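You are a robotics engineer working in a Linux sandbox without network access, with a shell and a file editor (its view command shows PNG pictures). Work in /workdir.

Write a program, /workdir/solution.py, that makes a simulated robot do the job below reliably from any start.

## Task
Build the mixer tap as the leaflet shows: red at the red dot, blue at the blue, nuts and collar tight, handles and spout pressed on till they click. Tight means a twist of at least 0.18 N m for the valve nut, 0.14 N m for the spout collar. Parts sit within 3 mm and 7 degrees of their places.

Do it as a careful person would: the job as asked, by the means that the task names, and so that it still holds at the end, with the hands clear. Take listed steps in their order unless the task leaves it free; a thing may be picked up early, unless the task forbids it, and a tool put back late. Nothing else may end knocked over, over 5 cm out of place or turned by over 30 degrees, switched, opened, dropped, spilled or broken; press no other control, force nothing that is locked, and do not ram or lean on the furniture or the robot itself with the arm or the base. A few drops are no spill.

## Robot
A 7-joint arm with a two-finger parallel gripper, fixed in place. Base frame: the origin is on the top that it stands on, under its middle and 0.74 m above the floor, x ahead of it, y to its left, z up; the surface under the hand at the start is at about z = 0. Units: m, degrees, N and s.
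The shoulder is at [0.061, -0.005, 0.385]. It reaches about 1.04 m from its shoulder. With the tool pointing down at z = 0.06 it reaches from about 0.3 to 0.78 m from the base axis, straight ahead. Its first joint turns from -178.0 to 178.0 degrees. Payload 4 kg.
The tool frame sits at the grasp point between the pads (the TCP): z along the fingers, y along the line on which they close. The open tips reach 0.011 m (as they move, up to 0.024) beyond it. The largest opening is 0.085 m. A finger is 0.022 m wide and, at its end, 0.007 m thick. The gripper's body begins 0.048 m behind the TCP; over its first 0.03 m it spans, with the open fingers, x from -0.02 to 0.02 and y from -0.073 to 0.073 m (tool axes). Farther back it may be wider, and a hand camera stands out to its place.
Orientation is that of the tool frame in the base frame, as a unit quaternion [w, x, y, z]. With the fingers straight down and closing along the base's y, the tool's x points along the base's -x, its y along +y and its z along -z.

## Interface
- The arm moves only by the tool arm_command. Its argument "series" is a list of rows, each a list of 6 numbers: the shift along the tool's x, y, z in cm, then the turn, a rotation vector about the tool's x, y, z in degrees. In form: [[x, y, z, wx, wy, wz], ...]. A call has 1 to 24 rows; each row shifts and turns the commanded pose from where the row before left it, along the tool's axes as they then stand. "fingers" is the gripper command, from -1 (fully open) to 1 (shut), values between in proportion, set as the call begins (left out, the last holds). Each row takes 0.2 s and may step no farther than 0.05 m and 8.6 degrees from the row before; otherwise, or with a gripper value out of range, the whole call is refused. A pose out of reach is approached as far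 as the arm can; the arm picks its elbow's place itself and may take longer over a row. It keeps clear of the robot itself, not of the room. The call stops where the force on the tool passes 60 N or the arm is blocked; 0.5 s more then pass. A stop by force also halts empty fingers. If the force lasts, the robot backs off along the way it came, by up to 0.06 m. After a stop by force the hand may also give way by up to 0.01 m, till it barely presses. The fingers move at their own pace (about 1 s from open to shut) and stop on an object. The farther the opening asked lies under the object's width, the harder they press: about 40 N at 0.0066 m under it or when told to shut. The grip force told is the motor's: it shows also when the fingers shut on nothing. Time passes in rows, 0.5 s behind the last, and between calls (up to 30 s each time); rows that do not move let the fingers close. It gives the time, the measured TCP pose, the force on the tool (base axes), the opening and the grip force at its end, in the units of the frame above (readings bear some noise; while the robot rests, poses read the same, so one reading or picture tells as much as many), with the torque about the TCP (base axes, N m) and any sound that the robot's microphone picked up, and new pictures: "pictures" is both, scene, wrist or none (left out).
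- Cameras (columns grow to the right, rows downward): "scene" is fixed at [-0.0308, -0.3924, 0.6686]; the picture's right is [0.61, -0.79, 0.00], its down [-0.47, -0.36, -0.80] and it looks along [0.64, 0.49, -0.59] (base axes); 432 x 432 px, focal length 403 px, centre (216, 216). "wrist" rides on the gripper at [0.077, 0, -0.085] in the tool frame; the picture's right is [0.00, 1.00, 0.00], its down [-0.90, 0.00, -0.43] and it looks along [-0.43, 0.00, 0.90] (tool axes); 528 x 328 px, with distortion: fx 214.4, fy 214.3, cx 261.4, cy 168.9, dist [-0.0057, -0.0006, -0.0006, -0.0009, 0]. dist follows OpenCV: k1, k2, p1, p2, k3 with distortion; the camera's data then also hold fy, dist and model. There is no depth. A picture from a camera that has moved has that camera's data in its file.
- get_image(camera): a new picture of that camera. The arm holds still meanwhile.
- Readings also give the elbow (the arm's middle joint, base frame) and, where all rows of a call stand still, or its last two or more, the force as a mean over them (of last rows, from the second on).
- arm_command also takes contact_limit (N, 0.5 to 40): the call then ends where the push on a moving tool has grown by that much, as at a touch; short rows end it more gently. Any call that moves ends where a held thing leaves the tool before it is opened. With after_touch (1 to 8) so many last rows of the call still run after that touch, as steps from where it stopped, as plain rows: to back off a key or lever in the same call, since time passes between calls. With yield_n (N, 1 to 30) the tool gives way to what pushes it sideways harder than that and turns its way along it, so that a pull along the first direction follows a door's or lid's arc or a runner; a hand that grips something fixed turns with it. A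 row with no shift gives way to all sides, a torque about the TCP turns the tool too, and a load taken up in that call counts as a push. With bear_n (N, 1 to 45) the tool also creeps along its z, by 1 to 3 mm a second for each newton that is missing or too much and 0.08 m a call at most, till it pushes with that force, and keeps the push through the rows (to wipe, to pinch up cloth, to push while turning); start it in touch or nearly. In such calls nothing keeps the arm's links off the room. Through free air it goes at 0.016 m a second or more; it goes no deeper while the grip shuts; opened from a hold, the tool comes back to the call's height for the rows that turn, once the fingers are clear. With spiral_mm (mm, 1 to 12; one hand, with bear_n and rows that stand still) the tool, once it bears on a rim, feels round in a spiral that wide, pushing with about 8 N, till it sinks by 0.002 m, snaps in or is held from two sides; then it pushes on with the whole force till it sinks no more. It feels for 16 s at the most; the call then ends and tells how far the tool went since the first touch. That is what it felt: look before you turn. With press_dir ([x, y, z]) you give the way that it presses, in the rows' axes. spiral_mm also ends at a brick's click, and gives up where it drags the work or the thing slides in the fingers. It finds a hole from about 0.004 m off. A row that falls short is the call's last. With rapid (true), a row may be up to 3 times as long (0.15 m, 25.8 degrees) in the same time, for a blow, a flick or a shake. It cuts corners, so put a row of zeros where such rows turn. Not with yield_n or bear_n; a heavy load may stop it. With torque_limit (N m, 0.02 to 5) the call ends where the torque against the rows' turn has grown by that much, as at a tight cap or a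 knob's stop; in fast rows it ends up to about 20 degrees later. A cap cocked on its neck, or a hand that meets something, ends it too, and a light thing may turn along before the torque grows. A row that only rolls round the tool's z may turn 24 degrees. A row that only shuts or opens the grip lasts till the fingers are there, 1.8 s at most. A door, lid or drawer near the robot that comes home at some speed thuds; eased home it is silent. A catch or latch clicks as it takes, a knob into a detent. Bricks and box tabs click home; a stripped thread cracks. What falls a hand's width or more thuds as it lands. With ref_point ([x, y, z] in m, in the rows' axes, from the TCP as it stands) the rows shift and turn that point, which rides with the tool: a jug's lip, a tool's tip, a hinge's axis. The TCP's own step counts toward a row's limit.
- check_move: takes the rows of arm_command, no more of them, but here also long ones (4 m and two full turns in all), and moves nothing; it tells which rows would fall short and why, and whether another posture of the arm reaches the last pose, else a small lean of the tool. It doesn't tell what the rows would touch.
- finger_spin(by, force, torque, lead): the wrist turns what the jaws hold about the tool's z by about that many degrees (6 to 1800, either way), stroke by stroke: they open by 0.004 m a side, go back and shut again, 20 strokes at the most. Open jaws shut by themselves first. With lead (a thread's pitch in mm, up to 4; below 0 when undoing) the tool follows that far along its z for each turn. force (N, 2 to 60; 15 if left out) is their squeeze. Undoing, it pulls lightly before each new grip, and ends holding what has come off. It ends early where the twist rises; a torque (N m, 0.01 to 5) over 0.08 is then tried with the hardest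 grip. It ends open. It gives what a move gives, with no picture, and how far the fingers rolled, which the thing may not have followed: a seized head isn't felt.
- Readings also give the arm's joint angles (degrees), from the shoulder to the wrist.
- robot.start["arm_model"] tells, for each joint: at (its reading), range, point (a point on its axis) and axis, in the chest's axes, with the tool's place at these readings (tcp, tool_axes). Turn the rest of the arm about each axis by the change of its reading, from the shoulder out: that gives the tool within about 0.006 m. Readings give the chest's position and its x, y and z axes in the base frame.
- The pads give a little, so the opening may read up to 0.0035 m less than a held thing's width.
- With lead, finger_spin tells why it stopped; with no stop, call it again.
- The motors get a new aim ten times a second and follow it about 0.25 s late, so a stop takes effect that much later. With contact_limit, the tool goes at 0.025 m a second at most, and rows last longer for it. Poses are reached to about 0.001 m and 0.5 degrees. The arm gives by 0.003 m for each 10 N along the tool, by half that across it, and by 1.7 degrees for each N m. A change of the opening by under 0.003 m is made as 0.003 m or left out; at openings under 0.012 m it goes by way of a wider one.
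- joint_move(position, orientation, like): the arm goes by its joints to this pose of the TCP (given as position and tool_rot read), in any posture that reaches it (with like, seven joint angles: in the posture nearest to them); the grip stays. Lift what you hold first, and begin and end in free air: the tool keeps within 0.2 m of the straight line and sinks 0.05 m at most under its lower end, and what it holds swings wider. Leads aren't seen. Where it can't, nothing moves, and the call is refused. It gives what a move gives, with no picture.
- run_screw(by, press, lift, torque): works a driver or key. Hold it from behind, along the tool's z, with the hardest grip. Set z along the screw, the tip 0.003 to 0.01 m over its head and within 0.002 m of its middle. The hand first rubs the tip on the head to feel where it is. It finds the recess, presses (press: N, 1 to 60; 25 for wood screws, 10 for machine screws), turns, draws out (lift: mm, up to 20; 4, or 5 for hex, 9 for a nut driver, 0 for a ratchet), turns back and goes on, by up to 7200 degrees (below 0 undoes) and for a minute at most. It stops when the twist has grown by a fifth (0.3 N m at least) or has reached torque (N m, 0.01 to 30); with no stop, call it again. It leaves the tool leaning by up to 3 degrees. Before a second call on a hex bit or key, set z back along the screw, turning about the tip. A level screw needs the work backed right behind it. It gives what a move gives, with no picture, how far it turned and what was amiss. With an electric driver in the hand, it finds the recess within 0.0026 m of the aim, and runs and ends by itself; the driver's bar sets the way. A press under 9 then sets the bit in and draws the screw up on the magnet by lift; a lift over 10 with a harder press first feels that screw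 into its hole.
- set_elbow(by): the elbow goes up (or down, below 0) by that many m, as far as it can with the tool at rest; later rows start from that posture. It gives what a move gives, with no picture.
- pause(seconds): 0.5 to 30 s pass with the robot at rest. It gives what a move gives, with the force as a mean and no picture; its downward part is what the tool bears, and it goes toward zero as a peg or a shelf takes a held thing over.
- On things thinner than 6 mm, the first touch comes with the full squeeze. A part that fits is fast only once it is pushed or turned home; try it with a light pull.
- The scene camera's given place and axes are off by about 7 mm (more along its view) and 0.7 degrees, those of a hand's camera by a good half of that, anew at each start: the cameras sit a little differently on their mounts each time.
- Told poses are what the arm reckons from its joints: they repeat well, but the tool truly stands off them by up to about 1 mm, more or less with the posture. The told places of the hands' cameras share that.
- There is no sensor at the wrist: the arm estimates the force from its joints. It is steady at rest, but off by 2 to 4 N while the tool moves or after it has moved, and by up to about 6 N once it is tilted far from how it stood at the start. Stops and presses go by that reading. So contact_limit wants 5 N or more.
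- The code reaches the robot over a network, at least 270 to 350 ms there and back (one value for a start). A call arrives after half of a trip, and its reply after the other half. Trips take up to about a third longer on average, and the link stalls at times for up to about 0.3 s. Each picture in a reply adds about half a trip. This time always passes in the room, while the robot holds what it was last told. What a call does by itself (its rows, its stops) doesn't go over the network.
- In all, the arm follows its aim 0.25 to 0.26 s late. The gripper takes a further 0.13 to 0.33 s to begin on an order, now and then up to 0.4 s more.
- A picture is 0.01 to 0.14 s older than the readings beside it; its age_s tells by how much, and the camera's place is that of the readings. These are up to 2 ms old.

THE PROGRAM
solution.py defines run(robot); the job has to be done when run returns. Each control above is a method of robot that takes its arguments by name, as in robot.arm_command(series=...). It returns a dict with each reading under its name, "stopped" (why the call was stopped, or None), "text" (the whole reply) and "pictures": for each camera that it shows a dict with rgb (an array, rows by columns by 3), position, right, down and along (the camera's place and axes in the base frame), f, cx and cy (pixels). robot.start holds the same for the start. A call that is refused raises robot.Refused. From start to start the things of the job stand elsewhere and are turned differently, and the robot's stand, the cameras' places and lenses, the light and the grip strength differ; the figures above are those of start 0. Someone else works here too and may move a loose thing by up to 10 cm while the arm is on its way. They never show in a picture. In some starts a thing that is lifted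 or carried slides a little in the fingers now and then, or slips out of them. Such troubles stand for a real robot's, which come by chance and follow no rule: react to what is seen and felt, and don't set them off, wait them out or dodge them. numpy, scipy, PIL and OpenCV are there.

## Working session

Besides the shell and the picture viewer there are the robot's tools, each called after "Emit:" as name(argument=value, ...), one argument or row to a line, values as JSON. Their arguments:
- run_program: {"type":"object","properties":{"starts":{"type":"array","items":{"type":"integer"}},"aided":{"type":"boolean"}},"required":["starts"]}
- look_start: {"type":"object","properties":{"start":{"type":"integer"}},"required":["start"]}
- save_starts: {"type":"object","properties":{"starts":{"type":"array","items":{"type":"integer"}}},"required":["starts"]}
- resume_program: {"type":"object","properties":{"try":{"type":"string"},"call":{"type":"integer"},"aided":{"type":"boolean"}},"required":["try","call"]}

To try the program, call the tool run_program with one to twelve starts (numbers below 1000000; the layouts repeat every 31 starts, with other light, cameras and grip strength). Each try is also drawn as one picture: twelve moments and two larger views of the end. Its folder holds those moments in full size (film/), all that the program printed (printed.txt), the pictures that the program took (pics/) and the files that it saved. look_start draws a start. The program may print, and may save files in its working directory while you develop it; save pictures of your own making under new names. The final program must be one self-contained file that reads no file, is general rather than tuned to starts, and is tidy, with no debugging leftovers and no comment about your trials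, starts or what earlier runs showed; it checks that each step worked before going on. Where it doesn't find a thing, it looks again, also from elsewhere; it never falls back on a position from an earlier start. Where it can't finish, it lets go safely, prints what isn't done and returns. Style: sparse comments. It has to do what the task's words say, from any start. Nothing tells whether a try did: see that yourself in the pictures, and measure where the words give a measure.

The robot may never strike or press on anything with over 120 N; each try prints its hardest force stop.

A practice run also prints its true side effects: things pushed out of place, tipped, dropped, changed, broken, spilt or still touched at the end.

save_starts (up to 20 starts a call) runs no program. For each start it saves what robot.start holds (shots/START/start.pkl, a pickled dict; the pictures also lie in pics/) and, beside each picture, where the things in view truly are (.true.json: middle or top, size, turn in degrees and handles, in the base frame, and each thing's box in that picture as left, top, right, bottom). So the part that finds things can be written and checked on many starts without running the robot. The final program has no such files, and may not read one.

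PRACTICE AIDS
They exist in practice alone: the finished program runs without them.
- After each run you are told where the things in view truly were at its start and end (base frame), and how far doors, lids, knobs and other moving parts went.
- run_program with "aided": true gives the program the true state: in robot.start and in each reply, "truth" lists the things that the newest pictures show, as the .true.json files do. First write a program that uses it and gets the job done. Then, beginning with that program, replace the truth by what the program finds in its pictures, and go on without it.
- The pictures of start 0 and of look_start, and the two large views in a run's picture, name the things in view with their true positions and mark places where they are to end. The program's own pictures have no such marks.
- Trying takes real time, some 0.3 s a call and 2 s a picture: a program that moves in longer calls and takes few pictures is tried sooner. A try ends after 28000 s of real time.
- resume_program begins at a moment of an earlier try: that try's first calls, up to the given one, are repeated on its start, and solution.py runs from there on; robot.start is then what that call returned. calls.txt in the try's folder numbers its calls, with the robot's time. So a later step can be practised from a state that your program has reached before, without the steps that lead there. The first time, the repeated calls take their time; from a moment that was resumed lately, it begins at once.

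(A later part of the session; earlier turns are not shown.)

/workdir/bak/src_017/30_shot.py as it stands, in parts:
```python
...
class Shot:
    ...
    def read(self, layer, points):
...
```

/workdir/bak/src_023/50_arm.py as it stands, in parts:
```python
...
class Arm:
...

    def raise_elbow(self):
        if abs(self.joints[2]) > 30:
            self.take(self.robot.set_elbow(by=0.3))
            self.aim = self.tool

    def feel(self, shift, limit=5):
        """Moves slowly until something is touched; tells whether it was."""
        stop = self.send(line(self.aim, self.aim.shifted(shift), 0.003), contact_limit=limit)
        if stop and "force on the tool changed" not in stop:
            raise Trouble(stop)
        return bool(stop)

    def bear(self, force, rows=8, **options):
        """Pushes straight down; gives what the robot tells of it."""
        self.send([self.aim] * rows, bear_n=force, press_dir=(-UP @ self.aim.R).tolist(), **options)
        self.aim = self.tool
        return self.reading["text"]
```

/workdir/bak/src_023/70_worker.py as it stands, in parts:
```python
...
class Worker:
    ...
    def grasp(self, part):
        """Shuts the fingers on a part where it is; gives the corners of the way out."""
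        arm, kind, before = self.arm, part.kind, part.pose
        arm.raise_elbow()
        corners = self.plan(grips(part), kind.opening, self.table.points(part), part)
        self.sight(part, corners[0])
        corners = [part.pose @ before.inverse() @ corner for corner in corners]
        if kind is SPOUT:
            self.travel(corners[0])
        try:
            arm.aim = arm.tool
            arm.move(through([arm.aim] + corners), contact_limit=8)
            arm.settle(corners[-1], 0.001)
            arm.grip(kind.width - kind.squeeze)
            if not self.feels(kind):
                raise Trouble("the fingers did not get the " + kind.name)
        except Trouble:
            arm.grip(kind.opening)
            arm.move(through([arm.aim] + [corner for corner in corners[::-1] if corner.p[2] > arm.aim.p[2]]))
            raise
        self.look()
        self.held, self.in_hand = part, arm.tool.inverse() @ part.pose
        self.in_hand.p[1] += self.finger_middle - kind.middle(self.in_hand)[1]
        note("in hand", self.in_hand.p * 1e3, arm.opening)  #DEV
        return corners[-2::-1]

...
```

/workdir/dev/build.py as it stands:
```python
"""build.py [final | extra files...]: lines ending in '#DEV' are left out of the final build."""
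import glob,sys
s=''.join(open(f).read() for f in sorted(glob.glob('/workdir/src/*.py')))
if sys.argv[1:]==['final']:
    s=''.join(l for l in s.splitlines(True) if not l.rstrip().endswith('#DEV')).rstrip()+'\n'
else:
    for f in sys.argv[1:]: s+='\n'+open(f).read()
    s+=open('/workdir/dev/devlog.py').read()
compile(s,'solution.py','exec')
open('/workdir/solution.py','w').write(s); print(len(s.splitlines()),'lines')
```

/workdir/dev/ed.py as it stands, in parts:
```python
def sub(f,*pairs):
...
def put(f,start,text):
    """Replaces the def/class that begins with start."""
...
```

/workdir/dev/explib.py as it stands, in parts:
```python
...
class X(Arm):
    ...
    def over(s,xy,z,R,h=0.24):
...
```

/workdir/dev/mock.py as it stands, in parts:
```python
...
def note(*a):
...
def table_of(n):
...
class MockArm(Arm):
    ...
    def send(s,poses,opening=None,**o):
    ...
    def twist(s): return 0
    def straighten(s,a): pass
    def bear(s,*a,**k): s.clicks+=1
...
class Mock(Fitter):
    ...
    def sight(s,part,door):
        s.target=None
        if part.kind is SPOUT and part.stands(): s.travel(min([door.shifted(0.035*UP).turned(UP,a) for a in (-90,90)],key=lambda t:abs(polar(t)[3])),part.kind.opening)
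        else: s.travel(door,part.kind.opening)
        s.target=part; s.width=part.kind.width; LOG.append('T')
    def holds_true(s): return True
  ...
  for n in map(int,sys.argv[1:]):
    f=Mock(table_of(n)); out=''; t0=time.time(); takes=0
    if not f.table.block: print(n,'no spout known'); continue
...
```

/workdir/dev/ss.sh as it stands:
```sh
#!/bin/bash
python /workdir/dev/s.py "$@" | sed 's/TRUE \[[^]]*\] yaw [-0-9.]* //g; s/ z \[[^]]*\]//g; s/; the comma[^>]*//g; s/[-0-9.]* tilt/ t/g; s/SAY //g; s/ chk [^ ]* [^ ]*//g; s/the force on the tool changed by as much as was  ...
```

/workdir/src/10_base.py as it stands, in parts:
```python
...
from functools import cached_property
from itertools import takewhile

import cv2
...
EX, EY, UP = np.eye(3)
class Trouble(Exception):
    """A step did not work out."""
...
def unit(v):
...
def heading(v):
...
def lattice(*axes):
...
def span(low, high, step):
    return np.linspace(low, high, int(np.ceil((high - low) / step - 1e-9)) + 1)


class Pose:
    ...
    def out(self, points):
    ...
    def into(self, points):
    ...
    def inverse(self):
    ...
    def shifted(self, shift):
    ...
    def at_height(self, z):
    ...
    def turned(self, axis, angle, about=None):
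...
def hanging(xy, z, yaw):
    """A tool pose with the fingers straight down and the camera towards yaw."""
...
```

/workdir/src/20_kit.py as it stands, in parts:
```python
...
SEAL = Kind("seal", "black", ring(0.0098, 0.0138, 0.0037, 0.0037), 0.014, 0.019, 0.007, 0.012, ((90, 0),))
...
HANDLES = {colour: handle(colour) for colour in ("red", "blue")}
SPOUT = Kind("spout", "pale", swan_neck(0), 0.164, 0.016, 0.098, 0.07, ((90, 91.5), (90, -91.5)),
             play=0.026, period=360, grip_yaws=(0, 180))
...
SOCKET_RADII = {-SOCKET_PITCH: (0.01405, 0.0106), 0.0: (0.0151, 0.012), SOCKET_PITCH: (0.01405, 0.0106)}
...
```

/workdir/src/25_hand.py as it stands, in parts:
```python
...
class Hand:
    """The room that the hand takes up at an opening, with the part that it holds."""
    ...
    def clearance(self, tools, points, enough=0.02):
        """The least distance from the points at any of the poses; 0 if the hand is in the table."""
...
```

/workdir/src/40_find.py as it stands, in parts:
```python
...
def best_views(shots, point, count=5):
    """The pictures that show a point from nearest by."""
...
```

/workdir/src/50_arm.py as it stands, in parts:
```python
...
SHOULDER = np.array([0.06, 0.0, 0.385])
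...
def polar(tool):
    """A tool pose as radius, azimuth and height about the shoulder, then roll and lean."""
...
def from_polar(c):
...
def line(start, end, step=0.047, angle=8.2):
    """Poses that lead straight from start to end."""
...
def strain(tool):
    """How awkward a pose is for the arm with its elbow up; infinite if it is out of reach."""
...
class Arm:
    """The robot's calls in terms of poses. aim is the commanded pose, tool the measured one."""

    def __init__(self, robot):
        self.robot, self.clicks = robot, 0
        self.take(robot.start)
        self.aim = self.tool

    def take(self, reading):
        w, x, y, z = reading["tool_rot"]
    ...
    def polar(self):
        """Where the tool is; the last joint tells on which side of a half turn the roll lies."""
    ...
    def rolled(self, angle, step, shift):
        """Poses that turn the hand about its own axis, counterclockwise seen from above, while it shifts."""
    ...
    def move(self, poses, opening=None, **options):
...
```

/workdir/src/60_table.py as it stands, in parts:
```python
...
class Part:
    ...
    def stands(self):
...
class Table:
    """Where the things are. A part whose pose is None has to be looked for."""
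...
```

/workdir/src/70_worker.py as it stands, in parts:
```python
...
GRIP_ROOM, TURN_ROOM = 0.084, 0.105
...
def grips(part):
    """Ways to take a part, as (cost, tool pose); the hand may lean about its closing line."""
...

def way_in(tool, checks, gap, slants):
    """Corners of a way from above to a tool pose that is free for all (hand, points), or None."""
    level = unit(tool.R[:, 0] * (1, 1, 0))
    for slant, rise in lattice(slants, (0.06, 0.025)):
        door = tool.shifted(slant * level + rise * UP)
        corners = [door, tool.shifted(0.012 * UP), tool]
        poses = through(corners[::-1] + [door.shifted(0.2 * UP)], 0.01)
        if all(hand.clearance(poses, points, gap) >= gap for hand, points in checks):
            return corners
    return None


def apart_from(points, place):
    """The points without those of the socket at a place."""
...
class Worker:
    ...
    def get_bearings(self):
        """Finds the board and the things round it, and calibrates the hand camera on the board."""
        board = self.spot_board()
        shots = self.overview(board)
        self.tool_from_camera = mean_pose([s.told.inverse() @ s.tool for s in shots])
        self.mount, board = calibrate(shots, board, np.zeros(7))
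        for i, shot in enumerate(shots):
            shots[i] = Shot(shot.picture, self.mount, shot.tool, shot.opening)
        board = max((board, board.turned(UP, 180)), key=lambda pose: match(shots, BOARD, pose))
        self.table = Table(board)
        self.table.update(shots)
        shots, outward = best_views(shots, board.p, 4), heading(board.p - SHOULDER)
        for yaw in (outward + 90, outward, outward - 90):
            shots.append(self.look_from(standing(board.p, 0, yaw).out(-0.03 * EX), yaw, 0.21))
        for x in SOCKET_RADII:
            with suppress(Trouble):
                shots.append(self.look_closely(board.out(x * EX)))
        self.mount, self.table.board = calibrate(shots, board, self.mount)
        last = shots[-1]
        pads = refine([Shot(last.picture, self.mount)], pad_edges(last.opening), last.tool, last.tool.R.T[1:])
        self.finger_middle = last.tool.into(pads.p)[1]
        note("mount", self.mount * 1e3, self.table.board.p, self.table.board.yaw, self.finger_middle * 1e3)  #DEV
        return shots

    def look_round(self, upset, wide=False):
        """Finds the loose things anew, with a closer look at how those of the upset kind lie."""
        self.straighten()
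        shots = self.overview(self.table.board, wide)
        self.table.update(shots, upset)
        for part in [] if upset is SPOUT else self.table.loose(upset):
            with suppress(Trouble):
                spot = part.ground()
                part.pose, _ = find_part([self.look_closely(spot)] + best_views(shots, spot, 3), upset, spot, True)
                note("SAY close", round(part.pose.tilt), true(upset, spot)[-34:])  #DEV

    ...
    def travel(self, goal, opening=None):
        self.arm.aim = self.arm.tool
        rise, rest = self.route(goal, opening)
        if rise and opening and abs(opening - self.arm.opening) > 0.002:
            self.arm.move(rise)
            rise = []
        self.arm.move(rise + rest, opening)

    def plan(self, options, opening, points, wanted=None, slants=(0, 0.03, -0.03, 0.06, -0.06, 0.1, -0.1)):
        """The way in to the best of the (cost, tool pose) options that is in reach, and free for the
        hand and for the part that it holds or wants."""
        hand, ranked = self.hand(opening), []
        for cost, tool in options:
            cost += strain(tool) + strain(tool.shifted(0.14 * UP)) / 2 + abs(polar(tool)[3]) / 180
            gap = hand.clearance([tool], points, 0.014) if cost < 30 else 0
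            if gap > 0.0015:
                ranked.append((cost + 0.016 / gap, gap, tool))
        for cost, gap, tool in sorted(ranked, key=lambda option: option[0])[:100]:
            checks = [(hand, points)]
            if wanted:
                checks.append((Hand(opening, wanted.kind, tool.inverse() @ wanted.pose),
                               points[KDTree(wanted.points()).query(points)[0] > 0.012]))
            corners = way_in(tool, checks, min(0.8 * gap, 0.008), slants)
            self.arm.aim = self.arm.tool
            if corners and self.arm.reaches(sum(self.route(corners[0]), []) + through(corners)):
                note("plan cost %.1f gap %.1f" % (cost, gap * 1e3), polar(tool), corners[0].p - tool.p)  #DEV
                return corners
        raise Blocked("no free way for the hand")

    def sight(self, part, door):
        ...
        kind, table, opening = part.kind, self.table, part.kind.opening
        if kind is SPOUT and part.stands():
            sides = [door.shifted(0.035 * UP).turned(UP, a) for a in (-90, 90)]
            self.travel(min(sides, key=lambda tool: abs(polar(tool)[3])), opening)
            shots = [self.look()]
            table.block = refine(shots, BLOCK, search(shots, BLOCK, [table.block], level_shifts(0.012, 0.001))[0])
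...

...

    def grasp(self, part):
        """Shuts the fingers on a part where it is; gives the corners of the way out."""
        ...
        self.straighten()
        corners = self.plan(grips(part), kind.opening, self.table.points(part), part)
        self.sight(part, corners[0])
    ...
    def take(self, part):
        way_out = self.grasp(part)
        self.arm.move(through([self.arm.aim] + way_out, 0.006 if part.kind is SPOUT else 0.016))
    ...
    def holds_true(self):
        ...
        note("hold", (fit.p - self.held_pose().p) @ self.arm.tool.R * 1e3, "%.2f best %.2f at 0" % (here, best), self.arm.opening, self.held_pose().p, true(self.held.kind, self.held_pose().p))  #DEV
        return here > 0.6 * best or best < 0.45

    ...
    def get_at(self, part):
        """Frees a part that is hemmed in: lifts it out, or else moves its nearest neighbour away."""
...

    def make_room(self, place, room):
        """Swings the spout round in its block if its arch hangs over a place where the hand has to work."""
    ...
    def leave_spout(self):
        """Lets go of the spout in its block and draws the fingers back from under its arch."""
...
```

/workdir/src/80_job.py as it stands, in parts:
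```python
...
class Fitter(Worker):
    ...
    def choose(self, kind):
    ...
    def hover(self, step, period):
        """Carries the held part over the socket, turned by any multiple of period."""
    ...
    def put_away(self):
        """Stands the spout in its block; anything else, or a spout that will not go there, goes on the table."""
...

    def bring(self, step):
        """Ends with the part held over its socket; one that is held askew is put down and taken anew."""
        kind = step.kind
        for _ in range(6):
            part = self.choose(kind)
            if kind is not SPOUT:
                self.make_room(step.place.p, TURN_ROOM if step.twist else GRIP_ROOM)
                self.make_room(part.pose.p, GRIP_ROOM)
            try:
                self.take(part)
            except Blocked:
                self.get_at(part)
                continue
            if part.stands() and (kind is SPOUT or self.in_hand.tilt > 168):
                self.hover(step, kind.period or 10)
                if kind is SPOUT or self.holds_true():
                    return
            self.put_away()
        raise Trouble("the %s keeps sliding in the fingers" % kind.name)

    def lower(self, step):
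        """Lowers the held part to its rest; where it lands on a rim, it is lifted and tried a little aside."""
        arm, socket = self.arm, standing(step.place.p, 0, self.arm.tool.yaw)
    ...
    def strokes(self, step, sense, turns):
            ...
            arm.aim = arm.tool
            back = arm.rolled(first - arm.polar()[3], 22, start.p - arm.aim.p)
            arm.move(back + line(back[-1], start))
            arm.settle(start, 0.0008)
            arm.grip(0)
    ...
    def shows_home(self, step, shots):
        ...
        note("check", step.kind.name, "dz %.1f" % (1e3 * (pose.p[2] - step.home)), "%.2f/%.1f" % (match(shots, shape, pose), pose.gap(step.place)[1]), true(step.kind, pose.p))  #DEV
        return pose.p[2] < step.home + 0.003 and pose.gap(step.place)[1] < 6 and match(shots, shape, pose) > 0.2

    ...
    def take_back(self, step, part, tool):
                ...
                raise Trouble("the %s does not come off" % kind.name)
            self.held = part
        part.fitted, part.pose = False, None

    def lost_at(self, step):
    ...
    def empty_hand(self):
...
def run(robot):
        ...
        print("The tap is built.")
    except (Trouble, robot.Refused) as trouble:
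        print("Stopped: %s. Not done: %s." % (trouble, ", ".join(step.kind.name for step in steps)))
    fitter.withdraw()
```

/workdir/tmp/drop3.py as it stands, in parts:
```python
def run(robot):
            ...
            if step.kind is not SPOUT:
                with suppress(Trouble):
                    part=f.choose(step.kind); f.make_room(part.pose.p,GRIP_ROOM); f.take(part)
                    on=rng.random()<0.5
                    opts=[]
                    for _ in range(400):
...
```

```bash
cd /workdir && cat > tmp/e.py <<'E'
exec(open('/workdir/dev/ed.py').read())
put('50_arm','def straighten','''
    def raise_elbow(self):
        if abs(self.joints[2]) > 30:
            self.take(self.robot.set_elbow(by=0.3))
            self.aim = self.tool

    def unwind(self):
        """Takes up the usual posture again, high over the table, if the wrist has turned over."""
        self.aim = self.tool
        if abs(self.joints[4]) > 120:
            home = from_polar([0.45, self.facing, 0.37, 0, 0, 0])
            x, y, z, w = Rotation.from_matrix(home.R).as_quat().tolist()
            self.send(line(self.aim, self.aim.at_height(home.p[2])))
            with suppress(self.robot.Refused):
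                self.take(self.robot.joint_move(position=home.p.tolist(), orientation=[w, x, y, z],
                                                like=[self.facing, 20, 0, 80, 0, 80, 0]))
            self.aim = self.tool
''')
sub('50_arm','''    """The robot's calls in terms of poses. aim is the commanded pose, tool the measured one."""''',
'''    """The robot's calls in terms of poses. aim is the commanded pose, tool the measured one,
    and facing the azimuth of the work."""''','self.robot, self.clicks = robot, 0','self.robot, self.clicks, self.facing = robot, 0, 0.0')
put('70_worker','def straighten','')
sub('70_worker','''        self.straighten()
        shots = self.overview''','''        shots = self.overview''','        self.straighten()\n','        arm.raise_elbow()\n',
'self.table = Table(board)','self.table, self.arm.facing = Table(board), heading(board.p - SHOULDER)',
'''        shots, outward = best_views(shots, board.p, 4), heading(board.p - SHOULDER)
        for yaw in (outward + 90, outward, outward - 90):
''','''        shots = best_views(shots, board.p, 4)
        for yaw in self.arm.facing + np.array([90, 0, -90]):
''','''        self.arm.aim = self.arm.tool
        rise, rest''','''        self.arm.unwind()
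        rise, rest''','''            self.arm.aim = self.arm.tool
            if corners''','''            if corners''','''        hand, ranked = self.hand(opening), []
''','''        self.arm.unwind()
        hand, ranked = self.hand(opening), []
''','''            sides = [door.shifted(0.035 * UP).turned(UP, a) for a in (-90, 90)]
            self.travel(min(sides, key=lambda tool: abs(polar(tool)[3])), opening)
''','''            self.travel(min(side_views(part.pose), key=lambda view: view[0] + strain(view[1]))[1], opening)
''','''def way_in(''','''def side_views(spout):
    """Tool poses over the spout, with their cost, from which the camera looks past its arch at the block."""
    back = unit((SHOULDER - spout.p) * (1, 1, 0))
    for side, lean in lattice([-90, 90], span(0, 30, 5)):
        tool = hanging(spout.p, 0.223, spout.yaw + side).turned(np.cross(UP, back), lean)
        yield lean / 25 + abs(polar(tool)[3]) / 180, tool


def way_in(''','''    def grasp(self, part):''','''    def grasp(self, part, options):''','self.plan(grips(part), kind','self.plan(options, kind',
'way_out = self.grasp(part)','way_out = self.grasp(part, grips(part))',
'return here > 0.6 * best or best < 0.45','return here > max(0.6 * best, 0.33)')
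put('70_worker','def make_room','''
    def swings(self):
        """Ways to turn the spout in its block, as (cost, grip, angle)."""
        spout = self.table.spout
        points = apart_from(self.table.points(spout), spout.pose.p)
        for cost, grip in grips(spout):
            hand = Hand(SPOUT.opening, SPOUT, grip.inverse() @ spout.pose)
            for side in (-1, 1) if cost < 2.3 else ():
                for angle in side * span(0, 120, 10):
                    tool = grip.turned(UP, angle, spout.pose.p)
                    effort = strain(grip.shifted(0.1 * UP)) + strain(tool.shifted(0.1 * UP))
                    if effort > 5 or abs(polar(grip)[3] + angle) > 140 or hand.clearance([tool], points, 0.012) < 0.012:
                        break
                    yield cost + effort, grip, angle

    def make_room(self, place, room):
        """Swings the spout round in its block if its arch hangs over a place where the hand has to work."""
        arm, table, spout = self.arm, self.table, self.table.spout
        loose = [part.pose.p for part in table.parts if part.pose and not part.fitted]
        sockets = [table.board.out(x * EX) for x in SOCKET_RADII]

        def lack(angle, places, room):
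            arch = spout.pose.turned(UP, angle).out(np.outer(span(0.03, 0.092, 0.01), EX))
            return np.maximum(room - np.linalg.norm((arch[:, None] - places)[..., :2], axis=2).min(0), 0).sum()

        def drawback(swing):
            cost, _, angle = swing
            crowding = 2 * lack(angle, [place], room) + lack(angle, loose, GRIP_ROOM) + lack(angle, sockets, TURN_ROOM)
            return crowding + 0.005 * cost + 1e-5 * abs(angle)
        if spout.fitted or not spout.stands() or lack(0, [place], room) < 0.012:
            return
        _, grip, angle = min(self.swings(), key=drawback, default=(0, None, 0))
        if lack(angle, [place], room) < lack(0, [place], room) - 0.012:
            note("SAY swing", angle, "%.3f %.3f %.3f" % (lack(0, [place], room), lack(angle, [place], room), lack(angle, sockets, TURN_ROOM)), "lean %d" % round(180 - grip.tilt))  #DEV
            with suppress(Blocked):
                self.grasp(spout, [(0, grip)])
                arm.move([arm.aim.turned(UP, np.sign(angle) * a, spout.pose.p) for a in span(0, abs(angle), 6)])
                self.leave_spout()
''')
sub('10_base','from itertools import takewhile\n','')
sub('70_worker','strain(tool.shifted(0.14 * UP)) / 2','strain(tool.at_height(max(tool.p[2] + 0.1, 0.17))) / 2')
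put('80_job','def bring','''
    def bring(self, step):
        """Ends with the part held over its socket; one that is held askew is put down and taken anew."""
        kind, doubts = step.kind, 0
        for _ in range(8):
            part = self.choose(kind)
            if kind is not SPOUT:
                self.make_room(step.place.p, TURN_ROOM if step.twist else GRIP_ROOM)
                self.make_room(part.pose.p, GRIP_ROOM)
            try:
                self.take(part)
            except Blocked:
                self.get_at(part)
                continue
            if part.stands() and (kind is SPOUT or self.in_hand.tilt > 168):
                self.hover(step, kind.period or 10)
                if kind in (SEAL, SPOUT) or doubts == 2 or self.holds_true():
                    return
                doubts += 1
            self.put_away()
        raise Trouble("the %s cannot be taken upright" % kind.name)
''')
sub('80_job','''            self.held = part
        part.fitted, part.pose = False, None
''','''            self.held = part
        part.fitted = False
''','step.home + 0.003 and','step.home + 0.005 and','''    except (Trouble, robot.Refused) as trouble:
''','''    except Exception as trouble:
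        isinstance(trouble, Trouble) or note(_tb.format_exc())  #DEV
''','''        with suppress(Trouble):
            self.empty_hand()
        with suppress(Trouble):
''','''        with suppress(Exception):
            self.empty_hand()
        with suppress(Trouble):
''')
E
python tmp/e.py; python - <<'E'
s=open('/workdir/dev/mock.py').read()
s=s.replace("s.travel(min([door.shifted(0.035*UP).turned(UP,a) for a in (-90,90)],key=lambda t:abs(polar(t)[3])),part.kind.opening)","s.travel(min(side_views(part.pose), key=lambda view: view[0] + strain(view[1]))[1],part.kind.opening)").replace("def straighten(s,a): pass","def raise_elbow(s): pass")
s=s.replace("f=Mock(table_of(n));","f=Mock(table_of(n)); f.arm.tool=f.arm.aim=hanging(f.table.board.p,0.2,heading(f.table.board.p-SHOULDER));")
open('/workdir/dev/mock.py','w').write(s)
E
(python dev/mock.py 22 $(seq 0 2 20) 24 26 28 30 > tmp/m1.txt 2>&1 &) ; timeout 570 python dev/mock.py $(seq 1 2 29) > tmp/m2.txt 2>&1; sleep 20; cat tmp/m1.txt tmp/m2.txt | sed 's/SAY //g; s/ | [a-z ]*: T T\( |\|$\)/\1/g; s/0\.000/0/g' | cut -c1-260
```

```text
22 +5 j7 100 27s  | seal: plan7.5/3.5 T T gap2.9 [-0.031  0.069  0.03 ] 60 False | collar: <swing -50.0 0.071 0.003 0 lean 30> T T
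0 +1 j7 132 19s 
2 +4 j7 100 24s  | collar: <swing -20.0 0.017 0 0 lean 0> T T
4 +3 j7 100 22s  | collar: <swing -60.0 0.071 0 0 lean 0> T T
6 +3 j7 100 20s  | collar: <swing -40.0 0.022 0 0 lean 0> T T
8 +4 j7 101 22s  | nut: <swing -20.0 0.017 0 0 lean 0> T T T
10 +3 j7 153 22s 
12 +5 j7 100 25s  | nut: <swing -30.0 0.016 0 0 lean 0> T T
14 +4 j7 128 23s  | collar: <swing -10.0 0.014 0 0 lean 0> T T
16 +2 j7 142 19s 
18 +3 j7 138 23s  | red ca: <swing -110.0 0.029 0 0 lean 0> T T
20 +2 j7 100 21s 
24 +3 j7 100 23s 
26 +3 j7 100 21s 
28 +4 j7 100 23s 
1 +1 j7 100 16s 
3 +3 j7 100 21s 
5 +1 j7 122 19s 
7 +3 j7 125 23s  | red ca: <swing -70.0 0.022 0 0 lean 0> T T | blue c: T gap3.2 [0.046 0.057 0.064] 67 True
9 +5 j7 100 24s  | collar: <swing -60.0 0.071 0 0 lean 0> T T
11 +3 j7 100 21s  | collar: <swing -60.0 0.072 0 0 lean 0> T T
13 +3 j7 100 21s  | bush: plan5.2/6.5 T T gap2.1 [-0.071 -0.065  0.049] 69 True | collar: <swing -60.0 0.072 0 0 lean 0> T T
15 +3 j7 123 20s  | collar: <swing -60.0 0.071 0 0 lean 0> T T
17 +4 j7 100 26s  | nut: T gap0.0 [-0.074  0.001  0.095] 16 False | bush: plan5.6/11.4 T T | collar: <swing -60.0 0.072 0 0 lean 0> T T
19 +3 j7 100 22s 
21 +1 j7 107 16s  | collar: <swing -40.0 0.017 0 0 lean 0> T T | blue h: <get at> <<the hand cannot get at the blue handle>>
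23 +3 j7 100 23s  | collar: <swing -40.0 0.016 0 0 lean 0> T T
25 +1 j7 100 17s 
27 +4 j7 100 25s  | nut: <swing -20.0 0.013 0 0 lean 0> T T T
29 +3 j7 100 21s 
```

```bash
cd /workdir && tail -1 tmp/m1.txt; cat > tmp/t.py <<'E'
__name__='x'
exec(open('/workdir/dev/mock.py').read())
f=Mock(table_of(21)); t=f.table
p=t.loose(HANDLES['blue'])[0]; print(p.pose.p,p.pose.yaw,t.board.into(p.pose.p),t.board.p,t.board.yaw,t.leaflet.into(p.pose.p),'spout',t.spout.pose.into(p.pose.p))
pts=t.points(p); h=f.hand(p.kind.opening)
for c,tool in grips(p):
    if c<2.7: print(round(c,1),round(tool.yaw),round(strain(tool),1),round(strain(tool.at_height(0.17)),1),round(h.clearance([tool],pts,0.014)*1e3,1),end=' | ')
print()
for q in t.parts:
    if q.pose and np.linalg.norm(q.pose.p-p.pose.p)<0.15: print(q.kind.name,q.pose.p-p.pose.p)
E
python tmp/t.py; ls shots | tr '\n' ' '
```

```text
28 +4 j7 100 23s 
[ 0.49  -0.053  0.   ] 34.00000000000001 [0.18   0.2016 0.    ] [0.4747 0.2168 0.    ] -135.0 [ 0.18   -0.0184  0.    ] spout [-0.1201 -0.0608 -0.006 ]
2.6 79 0.0 0.0 0.0 | 2.6 169 7.5 inf 1.7 | 2.6 -101 0.0 0.0 0.0 | 2.6 -11 0.0 0.0 0.0 | 2.4 79 0.0 0.0 0.0 | 2.4 169 6.2 7.9 0.4 | 2.4 -101 0.0 0.0 0.0 | 2.4 -11 0.0 0.0 0.0 | 2.2 79 0.0 0.0 0.0 | 2.2 169 5.9 5.9 0.0 | 2.2 -101 0.0 0.0 0.0 | 2.2 -11 0.0 0.0 0.0 | 2.0 79 0.0 0.0 0.0 | 2.0 169 5.9 5.9 0.0 | 2.0 -101 0.0 0.0 0.0 | 2.0 -11 0.0 0.0 0.0 | 1.8 79 0.0 0.0 0.0 | 1.8 169 5.9 2.5 0.0 | 1.8 -101 0.0 0.0 0.0 | 1.8 -11 0.0 0.0 0.0 | 1.6 79 0.0 0.0 0.0 | 1.6 169 5.9 1.9 0.3 | 1.6 -101 0.0 0.0 0.0 | 1.6 -11 0.0 0.0 0.0 | 1.4 79 0.0 0.0 0.0 | 1.4 169 6.6 1.9 0.5 | 1.4 -101 0.0 0.0 0.0 | 1.4 -11 0.0 0.0 0.0 | 1.2 79 0.0 0.0 0.0 | 1.2 169 1.9 1.9 0.6 | 1.2 -101 0.0 0.0 0.0 | 1.2 -11 0.0 0.0 0.0 | 0.0 79 0.0 0.0 0.0 | 0.0 169 1.9 1.9 0.5 |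 0.0 -101 0.0 0.0 0.0 | 0.0 -11 0.0 0.0 0.0 | 1.2 79 0.0 0.0 0.0 | 1.2 169 1.9 1.9 0.0 | 1.2 -101 0.0 0.0 0.0 | 1.2 -11 0.1 0.0 0.0 | 1.4 79 0.0 0.0 0.0 | 1.4 169 1.9 1.9 0.0 | 1.4 -101 0.0 0.0 0.0 | 1.4 -11 4.8 0.0 0.5 | 1.6 79 0.0 0.0 0.0 | 1.6 169 1.9 1.9 0.0 | 1.6 -101 0.0 0.0 0.0 | 1.6 -11 4.0 0.0 0.3 | 1.8 79 0.0 0.0 0.0 | 1.8 169 1.9 1.9 0.0 | 1.8 -101 0.0 0.0 0.0 | 1.8 -11 4.0 0.6 0.0 | 2.0 79 0.0 0.0 0.0 | 2.0 169 1.9 1.9 0.0 | 2.0 -101 0.0 0.0 0.0 | 2.0 -11 4.0 4.1 0.0 | 2.2 79 0.0 0.0 0.0 | 2.2 169 1.9 1.9 0.0 | 2.2 -101 0.0 0.0 0.0 | 2.2 -11 4.0 4.0 0.0 | 2.4 79 0.0 0.0 0.0 | 2.4 169 1.9 1.9 0.0 | 2.4 -101 0.0 0.0 0.0 | 2.4 -11 4.3 6.1 0.4 | 2.6 79 0.0 0.0 0.0 | 2.6 169 1.9 1.9 0.0 | 2.6 -101 0.0 0.0 0.0 | 2.6 -11 5.6 inf 1.7 | 
blue handle [0. 0. 0.]
spout [0.0237 0.1325 0.006 ]
0 1 10 11 12 13 14 15 16 17 18 19 2 20 21 22 23 24 25 26 27 28 29 3 30 4 5 6 7 8 9 
```

```bash
cd /workdir && ls shots/21/pics && python - <<'E'
import cv2,glob
a=cv2.imread(glob.glob('/workdir/shots/21/pics/*scene.png')[0])
cv2.imwrite('/workdir/tmp/a.png',cv2.resize(a,None,fx=1.8,fy=1.8,interpolation=cv2.INTER_CUBIC))
E
```

```text
000_scene.json
000_scene.png
000_scene.true.json
000_wrist.json
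000_wrist.png
000_wrist.true.json
```

View /workdir/tmp/a.png

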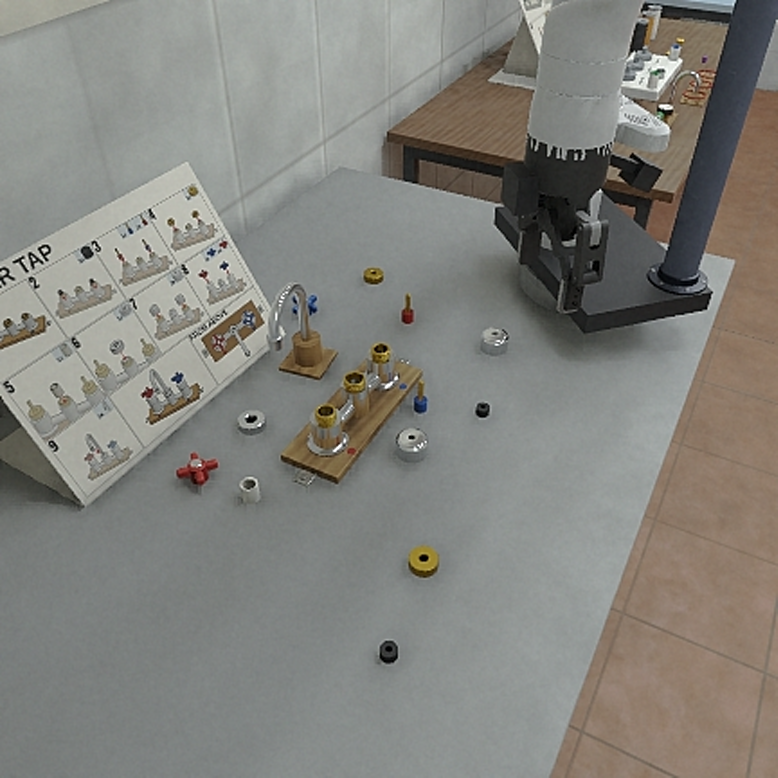

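```bash
cd /workdir && cat > tmp/e.py <<'E'
exec(open('/workdir/dev/ed.py').read())
sub('80_job','''            back = arm.rolled(first - arm.polar()[3], 22, start.p - arm.aim.p)
            arm.move(back + line(back[-1], start))
''','''            back = [tool.turned(UP, roll) for roll in span(arm.polar()[3], first, 22)]
            arm.move(line(arm.aim, back[0]) + back[1:])
''')
sub('10_base','np.ceil((high - low) / step - 1e-9)','np.ceil(abs(high - low) / step - 1e-9)')
sub('70_worker','np.sign(angle) * a, spout.pose.p) for a in span(0, abs(angle), 6)','a, spout.pose.p) for a in span(0, angle, 6)')
E
python tmp/e.py; python dev/mock.py 17 | cut -c1-250; python dev/build.py
```

```text
17 +4 j7 100 25s  | bush: plan5.6/11.4 T T | collar: <SAY swing -60.0 0.072 0.000 0.000 lean 0> T T
1722 lines
```

Emit:
run_program(
  starts=[53,48,21,58,46,23],
  aided=true,
)

```text
start 53: the program ran to its end; ended at 1576 s after 844 calls; force stops 0; side effects: none; picture: runs/025_start53/film.png
truly, at the start (base frame, m): seat seal middle [0.527, 0.288, 0.007], turned 13.0 degrees; red cartridge middle [0.912, 0.235, 0.027], turned 19.0 degrees; valve shroud middle [0.21, 0.277, 0.014], turned -22.0 degrees; seat seal middle [0.478, 0.309, 0.007], turned 169.0 degrees; blue cartridge middle [0.499, 0.135, 0.027], turned 123.0 degrees; valve shroud middle [0.729, 0.048, 0.014], turned -43.0 degrees; spout bush middle [0.52, 0.077, 0.014], turned -70.0 degrees; valve nut middle [0.26, 0.038, 0.007], turned -118.0 degrees; red tap handle middle [0.351, 0.244, 0.014], turned -94.0 degrees; valve nut middle [0.824, 0.258, 0.007], turned -14.0 degrees; blue tap handle middle [0.748, 0.205, 0.014], turned -84.0 degrees; spout collar middle [0.621, 0.338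, 0.007], turned 12.0 degrees; swan spout middle [0.678, 0.35, 0.089], turned -78.0 degrees
truly, at the end (base frame, m): valve shroud middle [0.636, 0.23, 0.074], turned -62.0 degrees; valve shroud middle [0.485, 0.23, 0.074], turned -14.0 degrees; red tap handle middle [0.485, 0.23, 0.104], turned -90.0 degrees; blue tap handle middle [0.635, 0.23, 0.104], turned -89.0 degrees; spout collar middle [0.56, 0.23, 0.071], turned 132.0 degrees; swan spout middle [0.56, 0.184, 0.129], turned 0.0 degrees; spout block middle [0.726, 0.358, 0.024], turned 10.0 degrees; leaflet middle [0.582, 0.542, 0.133], turned -7.0 degrees
Trying the blue cartridge again: stopped in row 4: the held thing left the tool; the commanded pose is now the measured one.
Trying the collar again: stopped in row 4: the force on the tool changed by as much as was asked; the commanded pose now lies on the row's line, as far along as the tool got.
Trying the collar again: stopped in row 4: the force on the tool changed by as much as was asked; the commanded pose now lies on the row's line, as far along as the tool got.
Trying the collar again: stopped in row 4: the force on the tool changed by as much as was asked; the commanded pose now lies on the row's line, as far along as the tool got.
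Trying the collar again: stopped in row 4: the force on the tool changed by as much as was asked; the commanded pose now lies on the row's line, as far along as the tool got.
Trying the spout again: stopped in row 4: the force on the tool changed by as much as was asked; the commanded pose now lies on the row's line, as far along as the tool got.
Trying the spout again: stopped in row 4: the force on the tool changed by as much as was asked; the commanded pose now lies on the row's line, as far along as the tool got.
The tap is built.

start 48: the program ran to its end; ended at 908 s after 490 calls; force stops 0; side effects: none; picture: runs/025_start48/film.png
truly, at the start (base frame, m): seat seal middle [0.323, -0.232, 0.007], turned 144.0 degrees; red cartridge middle [0.476, -0.201, 0.027], turned 96.0 degrees; valve shroud middle [0.286, 0.011, 0.014], turned -115.0 degrees; seat seal middle [0.593, -0.341, 0.007], turned 15.0 degrees; blue cartridge middle [0.219, -0.126, 0.027], turned 126.0 degrees; valve shroud middle [0.42, -0.269, 0.014], turned -82.0 degrees; spout bush middle [0.402, -0.091, 0.014], turned -69.0 degrees; valve nut middle [0.295, -0.106, 0.007], turned -90.0 degrees; red tap handle middle [0.351, 0.065, 0.014], turned 101.0 degrees; valve nut middle [0.646, -0.304, 0.007], turned -168.0 degrees; blue tap handle middle [0.715, -0.195, 0.014], turned -55.0 degrees; spout collar middle [0.524, 0.005, 0.007], turned -25.0 degrees; swan spout middle [0.576, -0.019, 0.089], turned -115.0 degrees
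truly, at the end (base frame, m): valve shroud middle [0.541, -0.145, 0.074], turned -130.0 degrees; valve shroud middle [0.435, -0.039, 0.074], turned -47.0 degrees; red tap handle middle [0.435, -0.039, 0.104], turned 46.0 degrees; blue tap handle middle [0.541, -0.145, 0.104], turned -45.0 degrees; spout collar middle [0.488, -0.092, 0.071], turned -135.0 degrees; swan spout middle [0.455, -0.124, 0.129], turned -45.0 degrees; spout block middle [0.619, -0.04, 0.024], turned -27.0 degrees; leaflet middle [0.688, 0.135, 0.133], turned -43.0 degrees
The tap is built.

start 21: the program ran to its end; ended at 1328 s after 749 calls; force stops 0; side effects: none; picture: runs/025_start21/film.png
truly, at the start (base frame, m): seat seal middle [0.536, 0.589, 0.007], turned -3.0 degrees; red cartridge middle [0.332, 0.02, 0.027], turned -11.0 degrees; valve shroud middle [0.419, 0.309, 0.014], turned 113.0 degrees; seat seal middle [0.298, 0.267, 0.007], turned -83.0 degrees; blue cartridge middle [0.381, 0.233, 0.027], turned -65.0 degrees; valve shroud middle [0.223, 0.128, 0.014], turned -80.0 degrees; spout bush middle [0.642, 0.328, 0.014], turned -137.0 degrees; valve nut middle [0.463, 0.49, 0.007], turned 47.0 degrees; red tap handle middle [0.702, 0.274, 0.014], turned -175.0 degrees; valve nut middle [0.351, -0.12, 0.007], turned -135.0 degrees; blue tap handle middle [0.49, -0.053, 0.014], turned 34.0 degrees; spout collar middle [0.62, 0.196, 0.007], turned 100.0 degrees; swan spout middle [0.542, 0.117, 0.089], turned 143.0 degrees
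truly, at the end (base frame, m): valve shroud middle [0.527, 0.272, 0.074], turned 89.0 degrees; valve shroud middle [0.421, 0.166, 0.074], turned -95.0 degrees; spout bush middle [0.473, 0.219, 0.061], turned -137.0 degrees; red tap handle middle [0.527, 0.272, 0.104], turned 136.0 degrees; blue tap handle middle [0.421, 0.166, 0.104], turned -45.0 degrees; spout collar middle [0.474, 0.219, 0.071], turned 104.0 degrees; swan spout middle [0.521, 0.101, 0.009], turned -40.0 degrees; leaflet middle [0.755, 0.073, 0.133], turned -138.0 degrees; spout block middle [0.51, 0.078, 0.024], turned -131.0 degrees
Trying the spout again: stopped in row 1: the held thing left the tool; the commanded pose is now the measured one.
Trying the spout again: the hand cannot get at the spout.
Trying the spout again: the hand cannot get at the spout.
Trying the spout again: the hand cannot get at the spout.
Trying the spout again: the hand cannot get at the spout.
Trying the spout again: the hand cannot get at the spout.
Trying the spout again: the hand cannot get at the spout.
Stopped: the hand cannot get at the spout. Not done: spout.

start 58: the program ran to its end; ended at 1027 s after 602 calls; force stops 0; side effects: none; picture: runs/025_start58/film.png
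truly, at the start (base frame, m): seat seal middle [0.227, 0.314, 0.007], turned -174.0 degrees; red cartridge middle [0.701, 0.336, 0.027], turned 159.0 degrees; valve shroud middle [0.316, 0.389, 0.014], turned -81.0 degrees; seat seal middle [0.792, 0.231, 0.007], turned 117.0 degrees; blue cartridge middle [0.335, 0.097, 0.027], turned -39.0 degrees; valve shroud middle [0.602, 0.059, 0.014], turned 19.0 degrees; spout bush middle [0.332, 0.159, 0.014], turned 63.0 degrees; valve nut middle [0.164, 0.074, 0.007], turned -149.0 degrees; red tap handle middle [0.19, 0.231, 0.014], turned -126.0 degrees; valve nut middle [0.676, 0.263, 0.007], turned -166.0 degrees; blue tap handle middle [0.696, 0.397, 0.014], turned 96.0 degrees; spout collar middle [0.32, 0.317, 0.007], turned -75.0 degrees; swan spout middle [0.522, 0.323, 0.089], turned -71.0 degrees; spout block middle [0.566, 0.338, 0.024], turned 19.0 degrees
truly, at the end (base frame, m): valve shroud middle [0.386, 0.23, 0.074], turned -101.0 degrees; valve shroud middle [0.535, 0.23, 0.074], turned 39.0 degrees; red tap handle middle [0.385, 0.23, 0.104], turned -90.0 degrees; blue tap handle middle [0.534, 0.23, 0.104], turned 90.0 degrees; spout collar middle [0.46, 0.23, 0.071], turned -105.0 degrees; swan spout middle [0.457, 0.184, 0.129], turned -3.0 degrees; spout block middle [0.566, 0.338, 0.024], turned 17.0 degrees; leaflet middle [0.575, 0.544, 0.133], turned 1.0 degrees
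The tap is built.

start 46: the program ran to its end; ended at 1020 s after 545 calls; force stops 0; side effects: none; picture: runs/025_start46/film.png
truly, at the start (base frame, m): seat seal middle [0.586, 0.244, 0.007], turned 158.0 degrees; red cartridge middle [0.327, 0.203, 0.027], turned 176.0 degrees; valve shroud middle [0.708, 0.296, 0.014], turned -130.0 degrees; seat seal middle [0.316, -0.042, 0.007], turned -129.0 degrees; blue cartridge middle [0.648, 0.186, 0.027], turned -147.0 degrees; valve shroud middle [0.254, 0.03, 0.014], turned 74.0 degrees; spout bush middle [0.814, 0.129, 0.014], turned 147.0 degrees; valve nut middle [0.646, 0.26, 0.007], turned 67.0 degrees; red tap handle middle [0.635, 0.053, 0.014], turned 96.0 degrees; valve nut middle [0.206, -0.231, 0.007], turned -117.0 degrees; blue tap handle middle [0.318, -0.157, 0.014], turned 85.0 degrees; spout collar middle [0.57, -0.007, 0.007], turned -129.0 degrees; swan spout middle [0.534, -0.052, 0.089], turned 141.0 degrees; leaflet middle [0.697, -0.169, 0.133], turned -135.0 degrees; spout block middle [0.505, -0.089, 0.024], turned -129.0 degrees
truly, at the end (base frame, m): valve shroud middle [0.421, 0.024, 0.074], turned -145.0 degrees; valve shroud middle [0.527, 0.131, 0.074], turned 79.0 degrees; red tap handle middle [0.527, 0.13, 0.104], turned 135.0 degrees; blue tap handle middle [0.421, 0.024, 0.104], turned 135.0 degrees; spout collar middle [0.474, 0.078, 0.071], turned -87.0 degrees; swan spout middle [0.441, 0.11, 0.129], turned -135.0 degrees; spout block middle [0.503, -0.087, 0.024], turned -132.0 degrees; leaflet middle [0.697, -0.169, 0.133], turned -135.0 degrees
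Trying the collar again: the collar is not where it was.
The tap is built.

start 23: the program ran to its end; ended at 1060 s after 573 calls; force stops 0; side effects: none; picture: runs/025_start23/film.png
truly, at the start (base frame, m): seat seal middle [0.405, 0.142, 0.007], turned 163.0 degrees; red cartridge middle [0.751, 0.32, 0.027], turned -58.0 degrees; valve shroud middle [0.332, 0.139, 0.014], turned -72.0 degrees; seat seal middle [0.568, 0.06, 0.007], turned 147.0 degrees; blue cartridge middle [0.375, 0.063, 0.027], turned -153.0 degrees; valve shroud middle [0.661, 0.114, 0.014], turned 35.0 degrees; spout bush middle [0.134, 0.33, 0.014], turned -70.0 degrees; valve nut middle [0.197, 0.062, 0.007], turned -155.0 degrees; red tap handle middle [0.231, 0.256, 0.014], turned 98.0 degrees; valve nut middle [0.732, 0.165, 0.007], turned -28.0 degrees; blue tap handle middle [0.657, 0.216, 0.014], turned -168.0 degrees; spout collar middle [0.393, 0.318, 0.007], turned 144.0 degrees; swan spout middle [0.499, 0.329, 0.089], turned -76.0 degrees
truly, at the end (base frame, m): valve shroud middle [0.385, 0.23, 0.074], turned -73.0 degrees; valve shroud middle [0.535, 0.231, 0.074], turned 57.0 degrees; red tap handle middle [0.385, 0.231, 0.104], turned 91.0 degrees; blue tap handle middle [0.535, 0.23, 0.104], turned 180.0 degrees; spout collar middle [0.46, 0.23, 0.071], turned 95.0 degrees; swan spout middle [0.461, 0.184, 0.129], turned 1.0 degrees; spout block middle [0.545, 0.34, 0.024], turned 12.0 degrees; leaflet middle [0.532, 0.523, 0.133], turned 2.0 degrees
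Trying the shroud again: the fingers did not get the shroud.
The tap is built.
```

```bash
cd /workdir; cp -r src bak/src_025; bash dev/ss.sh 025_start53 025_start48 025_start21 025_start58 025_start46 025_start23 | grep -E "==|nut|collar|spout|<" | cut -c1-330; awk '/^STEP spout/{p=1} p' runs/025_start58/notes.txt | grep -v "^  #" | cut -c1-200;  awk '/^STEP spout/{p=1} p' runs/025_start21/notes.txt | grep -v "get_i" | head -24| cut -c1-220; grep -m2 "^lying" runs/025_start21/notes.txt
```

```text
== 025_start53
blue car: T <stopped in row 4: the held thing left the tool> <close 90 aw  t 90> <get at> plan21.1/2.7 T plan4.1 T T L0.3
nut: T T L0.4sss(.09)sss(.23)s(.57)s(.53)
nut: T T L0.8sssssssss(.58)s(.58)
collar: <swing -50.0 0.072 0.005 0.000 lean 30> <stopped in row 4: touch> <close 0 38] yaw  t 0> <swing -50.0 0.073 0.005 0.000 lean 30> <stopped in row 4: touch> <close 0 38] yaw  t 0> <swing -50.0 0.072 0.005 0.000 lean 30> <stopped in row 4: touch> <close 0 38] yaw  t 0> <swing -50.0 0.072 0.005 0.000 lean 30> <stopped in row
spout: plan4.0 <stopped in row 4: touch> plan4.0 <stopped in row 4: touch> plan3.9 T L28.2 L28.1 L28.5 L28.4 L25.5 L25.4 L28.2 L26.1 L26.1 L-0.4 click25 <cpu 154>
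== 025_start48
nut: T L1.0ssssss(.69)s(.54)
nut: T L0.7sssss(.10)s(.40)s(.51)
collar: <swing -60.0 0.072 0.000 0.000 lean 0> T T L2.4ssssss(.65)s(.71)
spout: T L-0.7 click25 <cpu 52>
== 025_start21
nut: T L0.4sssss(.05)ss(.39)s(.16)s(.53)s(.48)
nut: T L0.8ss(.18)ssss(.36)s(.17)s(.43)s(.53)
collar: <swing -40.0 0.017 0.000 0.000 lean 0> T T L0.7sss(.11)sss(.20)s(.45)s(.50)
spout: T <stopped in row 1: the held thing left the tool> <get at> <the hand cannot get at the spout> <get at> <the hand cannot get at the spout> <get at> <the hand cannot get at the spout> <get at> <the hand cannot get at the spout> <get at> <the hand cannot get at the spout> <get at> <the hand cannot get at the spout> <get at>
== 025_start58
nut: T L0.8s(.13)s(-.04)ssss(.51)s(.51)
nut: <swing -20.0 0.012 0.000 0.000 lean 0> T plan3.4/13.6 T T L0.5sss(.07)sssssss(.52)s(.64)
collar: T L0.8sssss(.07)sss(.18)s(.13)ss(.57)s(.36)
spout: T L-0.5 click25 <cpu 54>
== 025_start46
nut: T L0.3ssssss(.17)s(.57)s(.58)
nut: T L0.4ss(.01)ssss(.15)s(.59)s(.57)
collar: <swing -60.0 0.072 0.000 0.000 lean 0> T <the collar is not where it was> <close 0 ] yaw  t 0> T L0.6ssssss(.47)s(.39)
spout: T L-1.3 click35 <cpu 66>
== 025_start23
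nut: T L0.4sss(.01)sss(.22)s(.65)s(.61)
nut: plan3.2 T T L0.3s(-.07)ssss(.08)sss(.31)s(.67)
collar: <swing -40.0 0.015 0.000 0.000 lean 0> T T L0.5ssssss(.24)s(.24)
shroud: <the fingers did not get the shroud> <close 0 14] yaw  t 0> T T L0.0
spout: T L-0.6 click15 <cpu 72>
STEP spout 0
plan cost 1.3 gap 14.0 [  0.6092  33.7031   0.1282 -35.3185   0.      -0.    ] [0.   0.   0.06]
sight spout [0.5675 0.3368 0.006 ] [ 0.7021 -1.262   0.    ] 178 0.51 TRUE [0.519, 0.34] yaw -92.0 tilt 1 z [0.006, 0.172]
in hand [  0.1097  -0.0915 122.6755] 0.016
plan cost 1.5 gap 14.0 [ 0.4609 29.8586  0.1697 60.0595 -0.3064 -0.2382] [0.   0.   0.06]
lowered -0.5 [ 0.6871 -0.4422] aimed [0. 0.] True
click at 25
check spout dz -1.1 0.44/0.7 TRUE [0.457, 0.184] yaw -3.0 tilt 0 z [0.047, 0.211]
cpu 54
STEP spout 0
  #544 check series=11  every row is in reach
plan cost 1.2 gap 14.0 [ 0.4599 10.0367  0.1282  2.7991  0.     -0.    ] [0.   0.   0.06]
  #545 arm_c series=1 950.5 [0.4207,0.166,0.1653] [-0.3,0.8,-1.1] 0.0 29.0 tz -0.16 j[24,33,-1,115,1,32,-25] 
  #546 arm_c series=11 fingers=0.012 954.3 [0.5124,0.0789,0.2233] [-1.1,3.0,0.6] 0.0416 0.1 tz -0.13 j[24,33,21,100,-15,50,-73] 
sight spout [0.5125 0.0786 0.006 ] [-0.448  -1.5395  0.    ] 13 0.44 TRUE [0.558, 0.09] yaw 103.0 tilt 1 z [0.007, 0.172]
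  #548 arm_c series=12 958.2 [0.5124,0.0788,0.188] [-0.1,1.1,-0.2] 0.0416 0.1 tz -0.02 j[7,36,-4,101,3,43,0] 
  #549 arm_c series=4 contact=8 961.7 [0.5117,0.0794,0.1281] [0.2,0.3,1.4] 0.0416 0.1 tz 0.07 j[8,42,-3,104,4,34,0] 
  #550 arm_c series=3 963.1 [0.5133,0.0779,0.129] [-2.2,-0.2,0.0] 0.0416 0.1 tz 0.02 j[8,42,-3,103,4,34,0] 
  #551 arm_c series=3 964.6 [0.5125,0.0794,0.1279] [1.2,1.8,0.9] 0.0416 0.1 tz -0.02 j[8,42,-3,104,4,34,0] 
  #552 arm_c series=1 fingers=0.906 966.5 [0.5125,0.0794,0.128] [1.2,1.9,0.9] 0.0161 43.7 tz -0.02 j[8,42,-3,104,4,34,0] 
in hand [ -0.2345   0.1442 121.8689] 0.0161
  #554 arm_c series=11 970.1 [0.5127,0.0785,0.1892] [-1.8,1.0,-1.8] 0.015 0.5 tz -0.18 j[7,36,-4,101,3,43,0] 
  #555 check series=24  every row is in reach
plan cost 1.7 gap 14.0 [  0.4675  27.858    0.1689 107.2438   0.0971  -0.1178] [0.   0.   0.06]
  #556 arm_c series=21 971.6 [0.5124,0.0786,0.1935] [0.7,0.3,0.0] 0.0032 0.2 tz -0.13 j[7,35,-4,101,3,44,0] stopped in row 1: the held thing left the tool; the commanded pose is now the measured one
TROUBLE stopped in row 1: the held thing left the tool; the commanded pose is now the measured one
  #559 arm_c series=4 974.4 [0.5123,0.0786,0.1931] [0.3,0.2,-0.8] 0.0032 0.0 tz -0.12 j[7,35,-4,101,3,44,0] 
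  #560 arm_c series=1 975.6 [0.512,0.0783,0.2131] [0.9,2.5,0.5] 0.0032 0.1 tz -0.13 j[7,33,-4,100,3,47,0] 
  #561 arm_c series=16 fingers=-1.0 980.8 [0.6154,0.3729,0.3109] [0.0,0.7,0.3] 0.0851 0.0 tz -0.05 j[27,60,-29,29,25,94,94] 
  #563 arm_c series=5 fingers=-1.0 983.3 [0.5193,0.4886,0.3098] [-1.4,0.2,-0.6] 0.0851 0.0 tz -0.06 j[41,60,-28,29,24,94,81] 
  #565 arm_c series=6 fingers=-1.0 986.9 [0.3609,0.3321,0.3091] [-0.9,1.2,-1.8] 0.0851 0.2 tz -0.1 j[24,28,-35,94,18,64,71] 
  #567 arm_c series=5 fingers=-1.0 989.4 [0.2276,0.2117,0.3091] [-0.6,1.5,-0.4] 0.0851 0.0 tz 0.02 j[12,4,-41,123,4,53,80] 
  #569 arm_c series=6 fingers=-1.0 992.0 [0.3265,0.0451,0.3104] [-1.2,0.4,-0.1] 0.0851 0.0 tz -0.04 j[-12,3,-22,123,1,54,124] 
lying spout [0.4408 0.0499 0.0078] [0.4739 0.8806 0.    ] [ 0.8803 -0.4738  0.0262] 0.5105776411367677
lying spout [0.4387 0.0523 0.0078] [0.5004 0.8658 0.    ] [ 0.8655 -0.5002  0.0262] 0.5746672493052958
```

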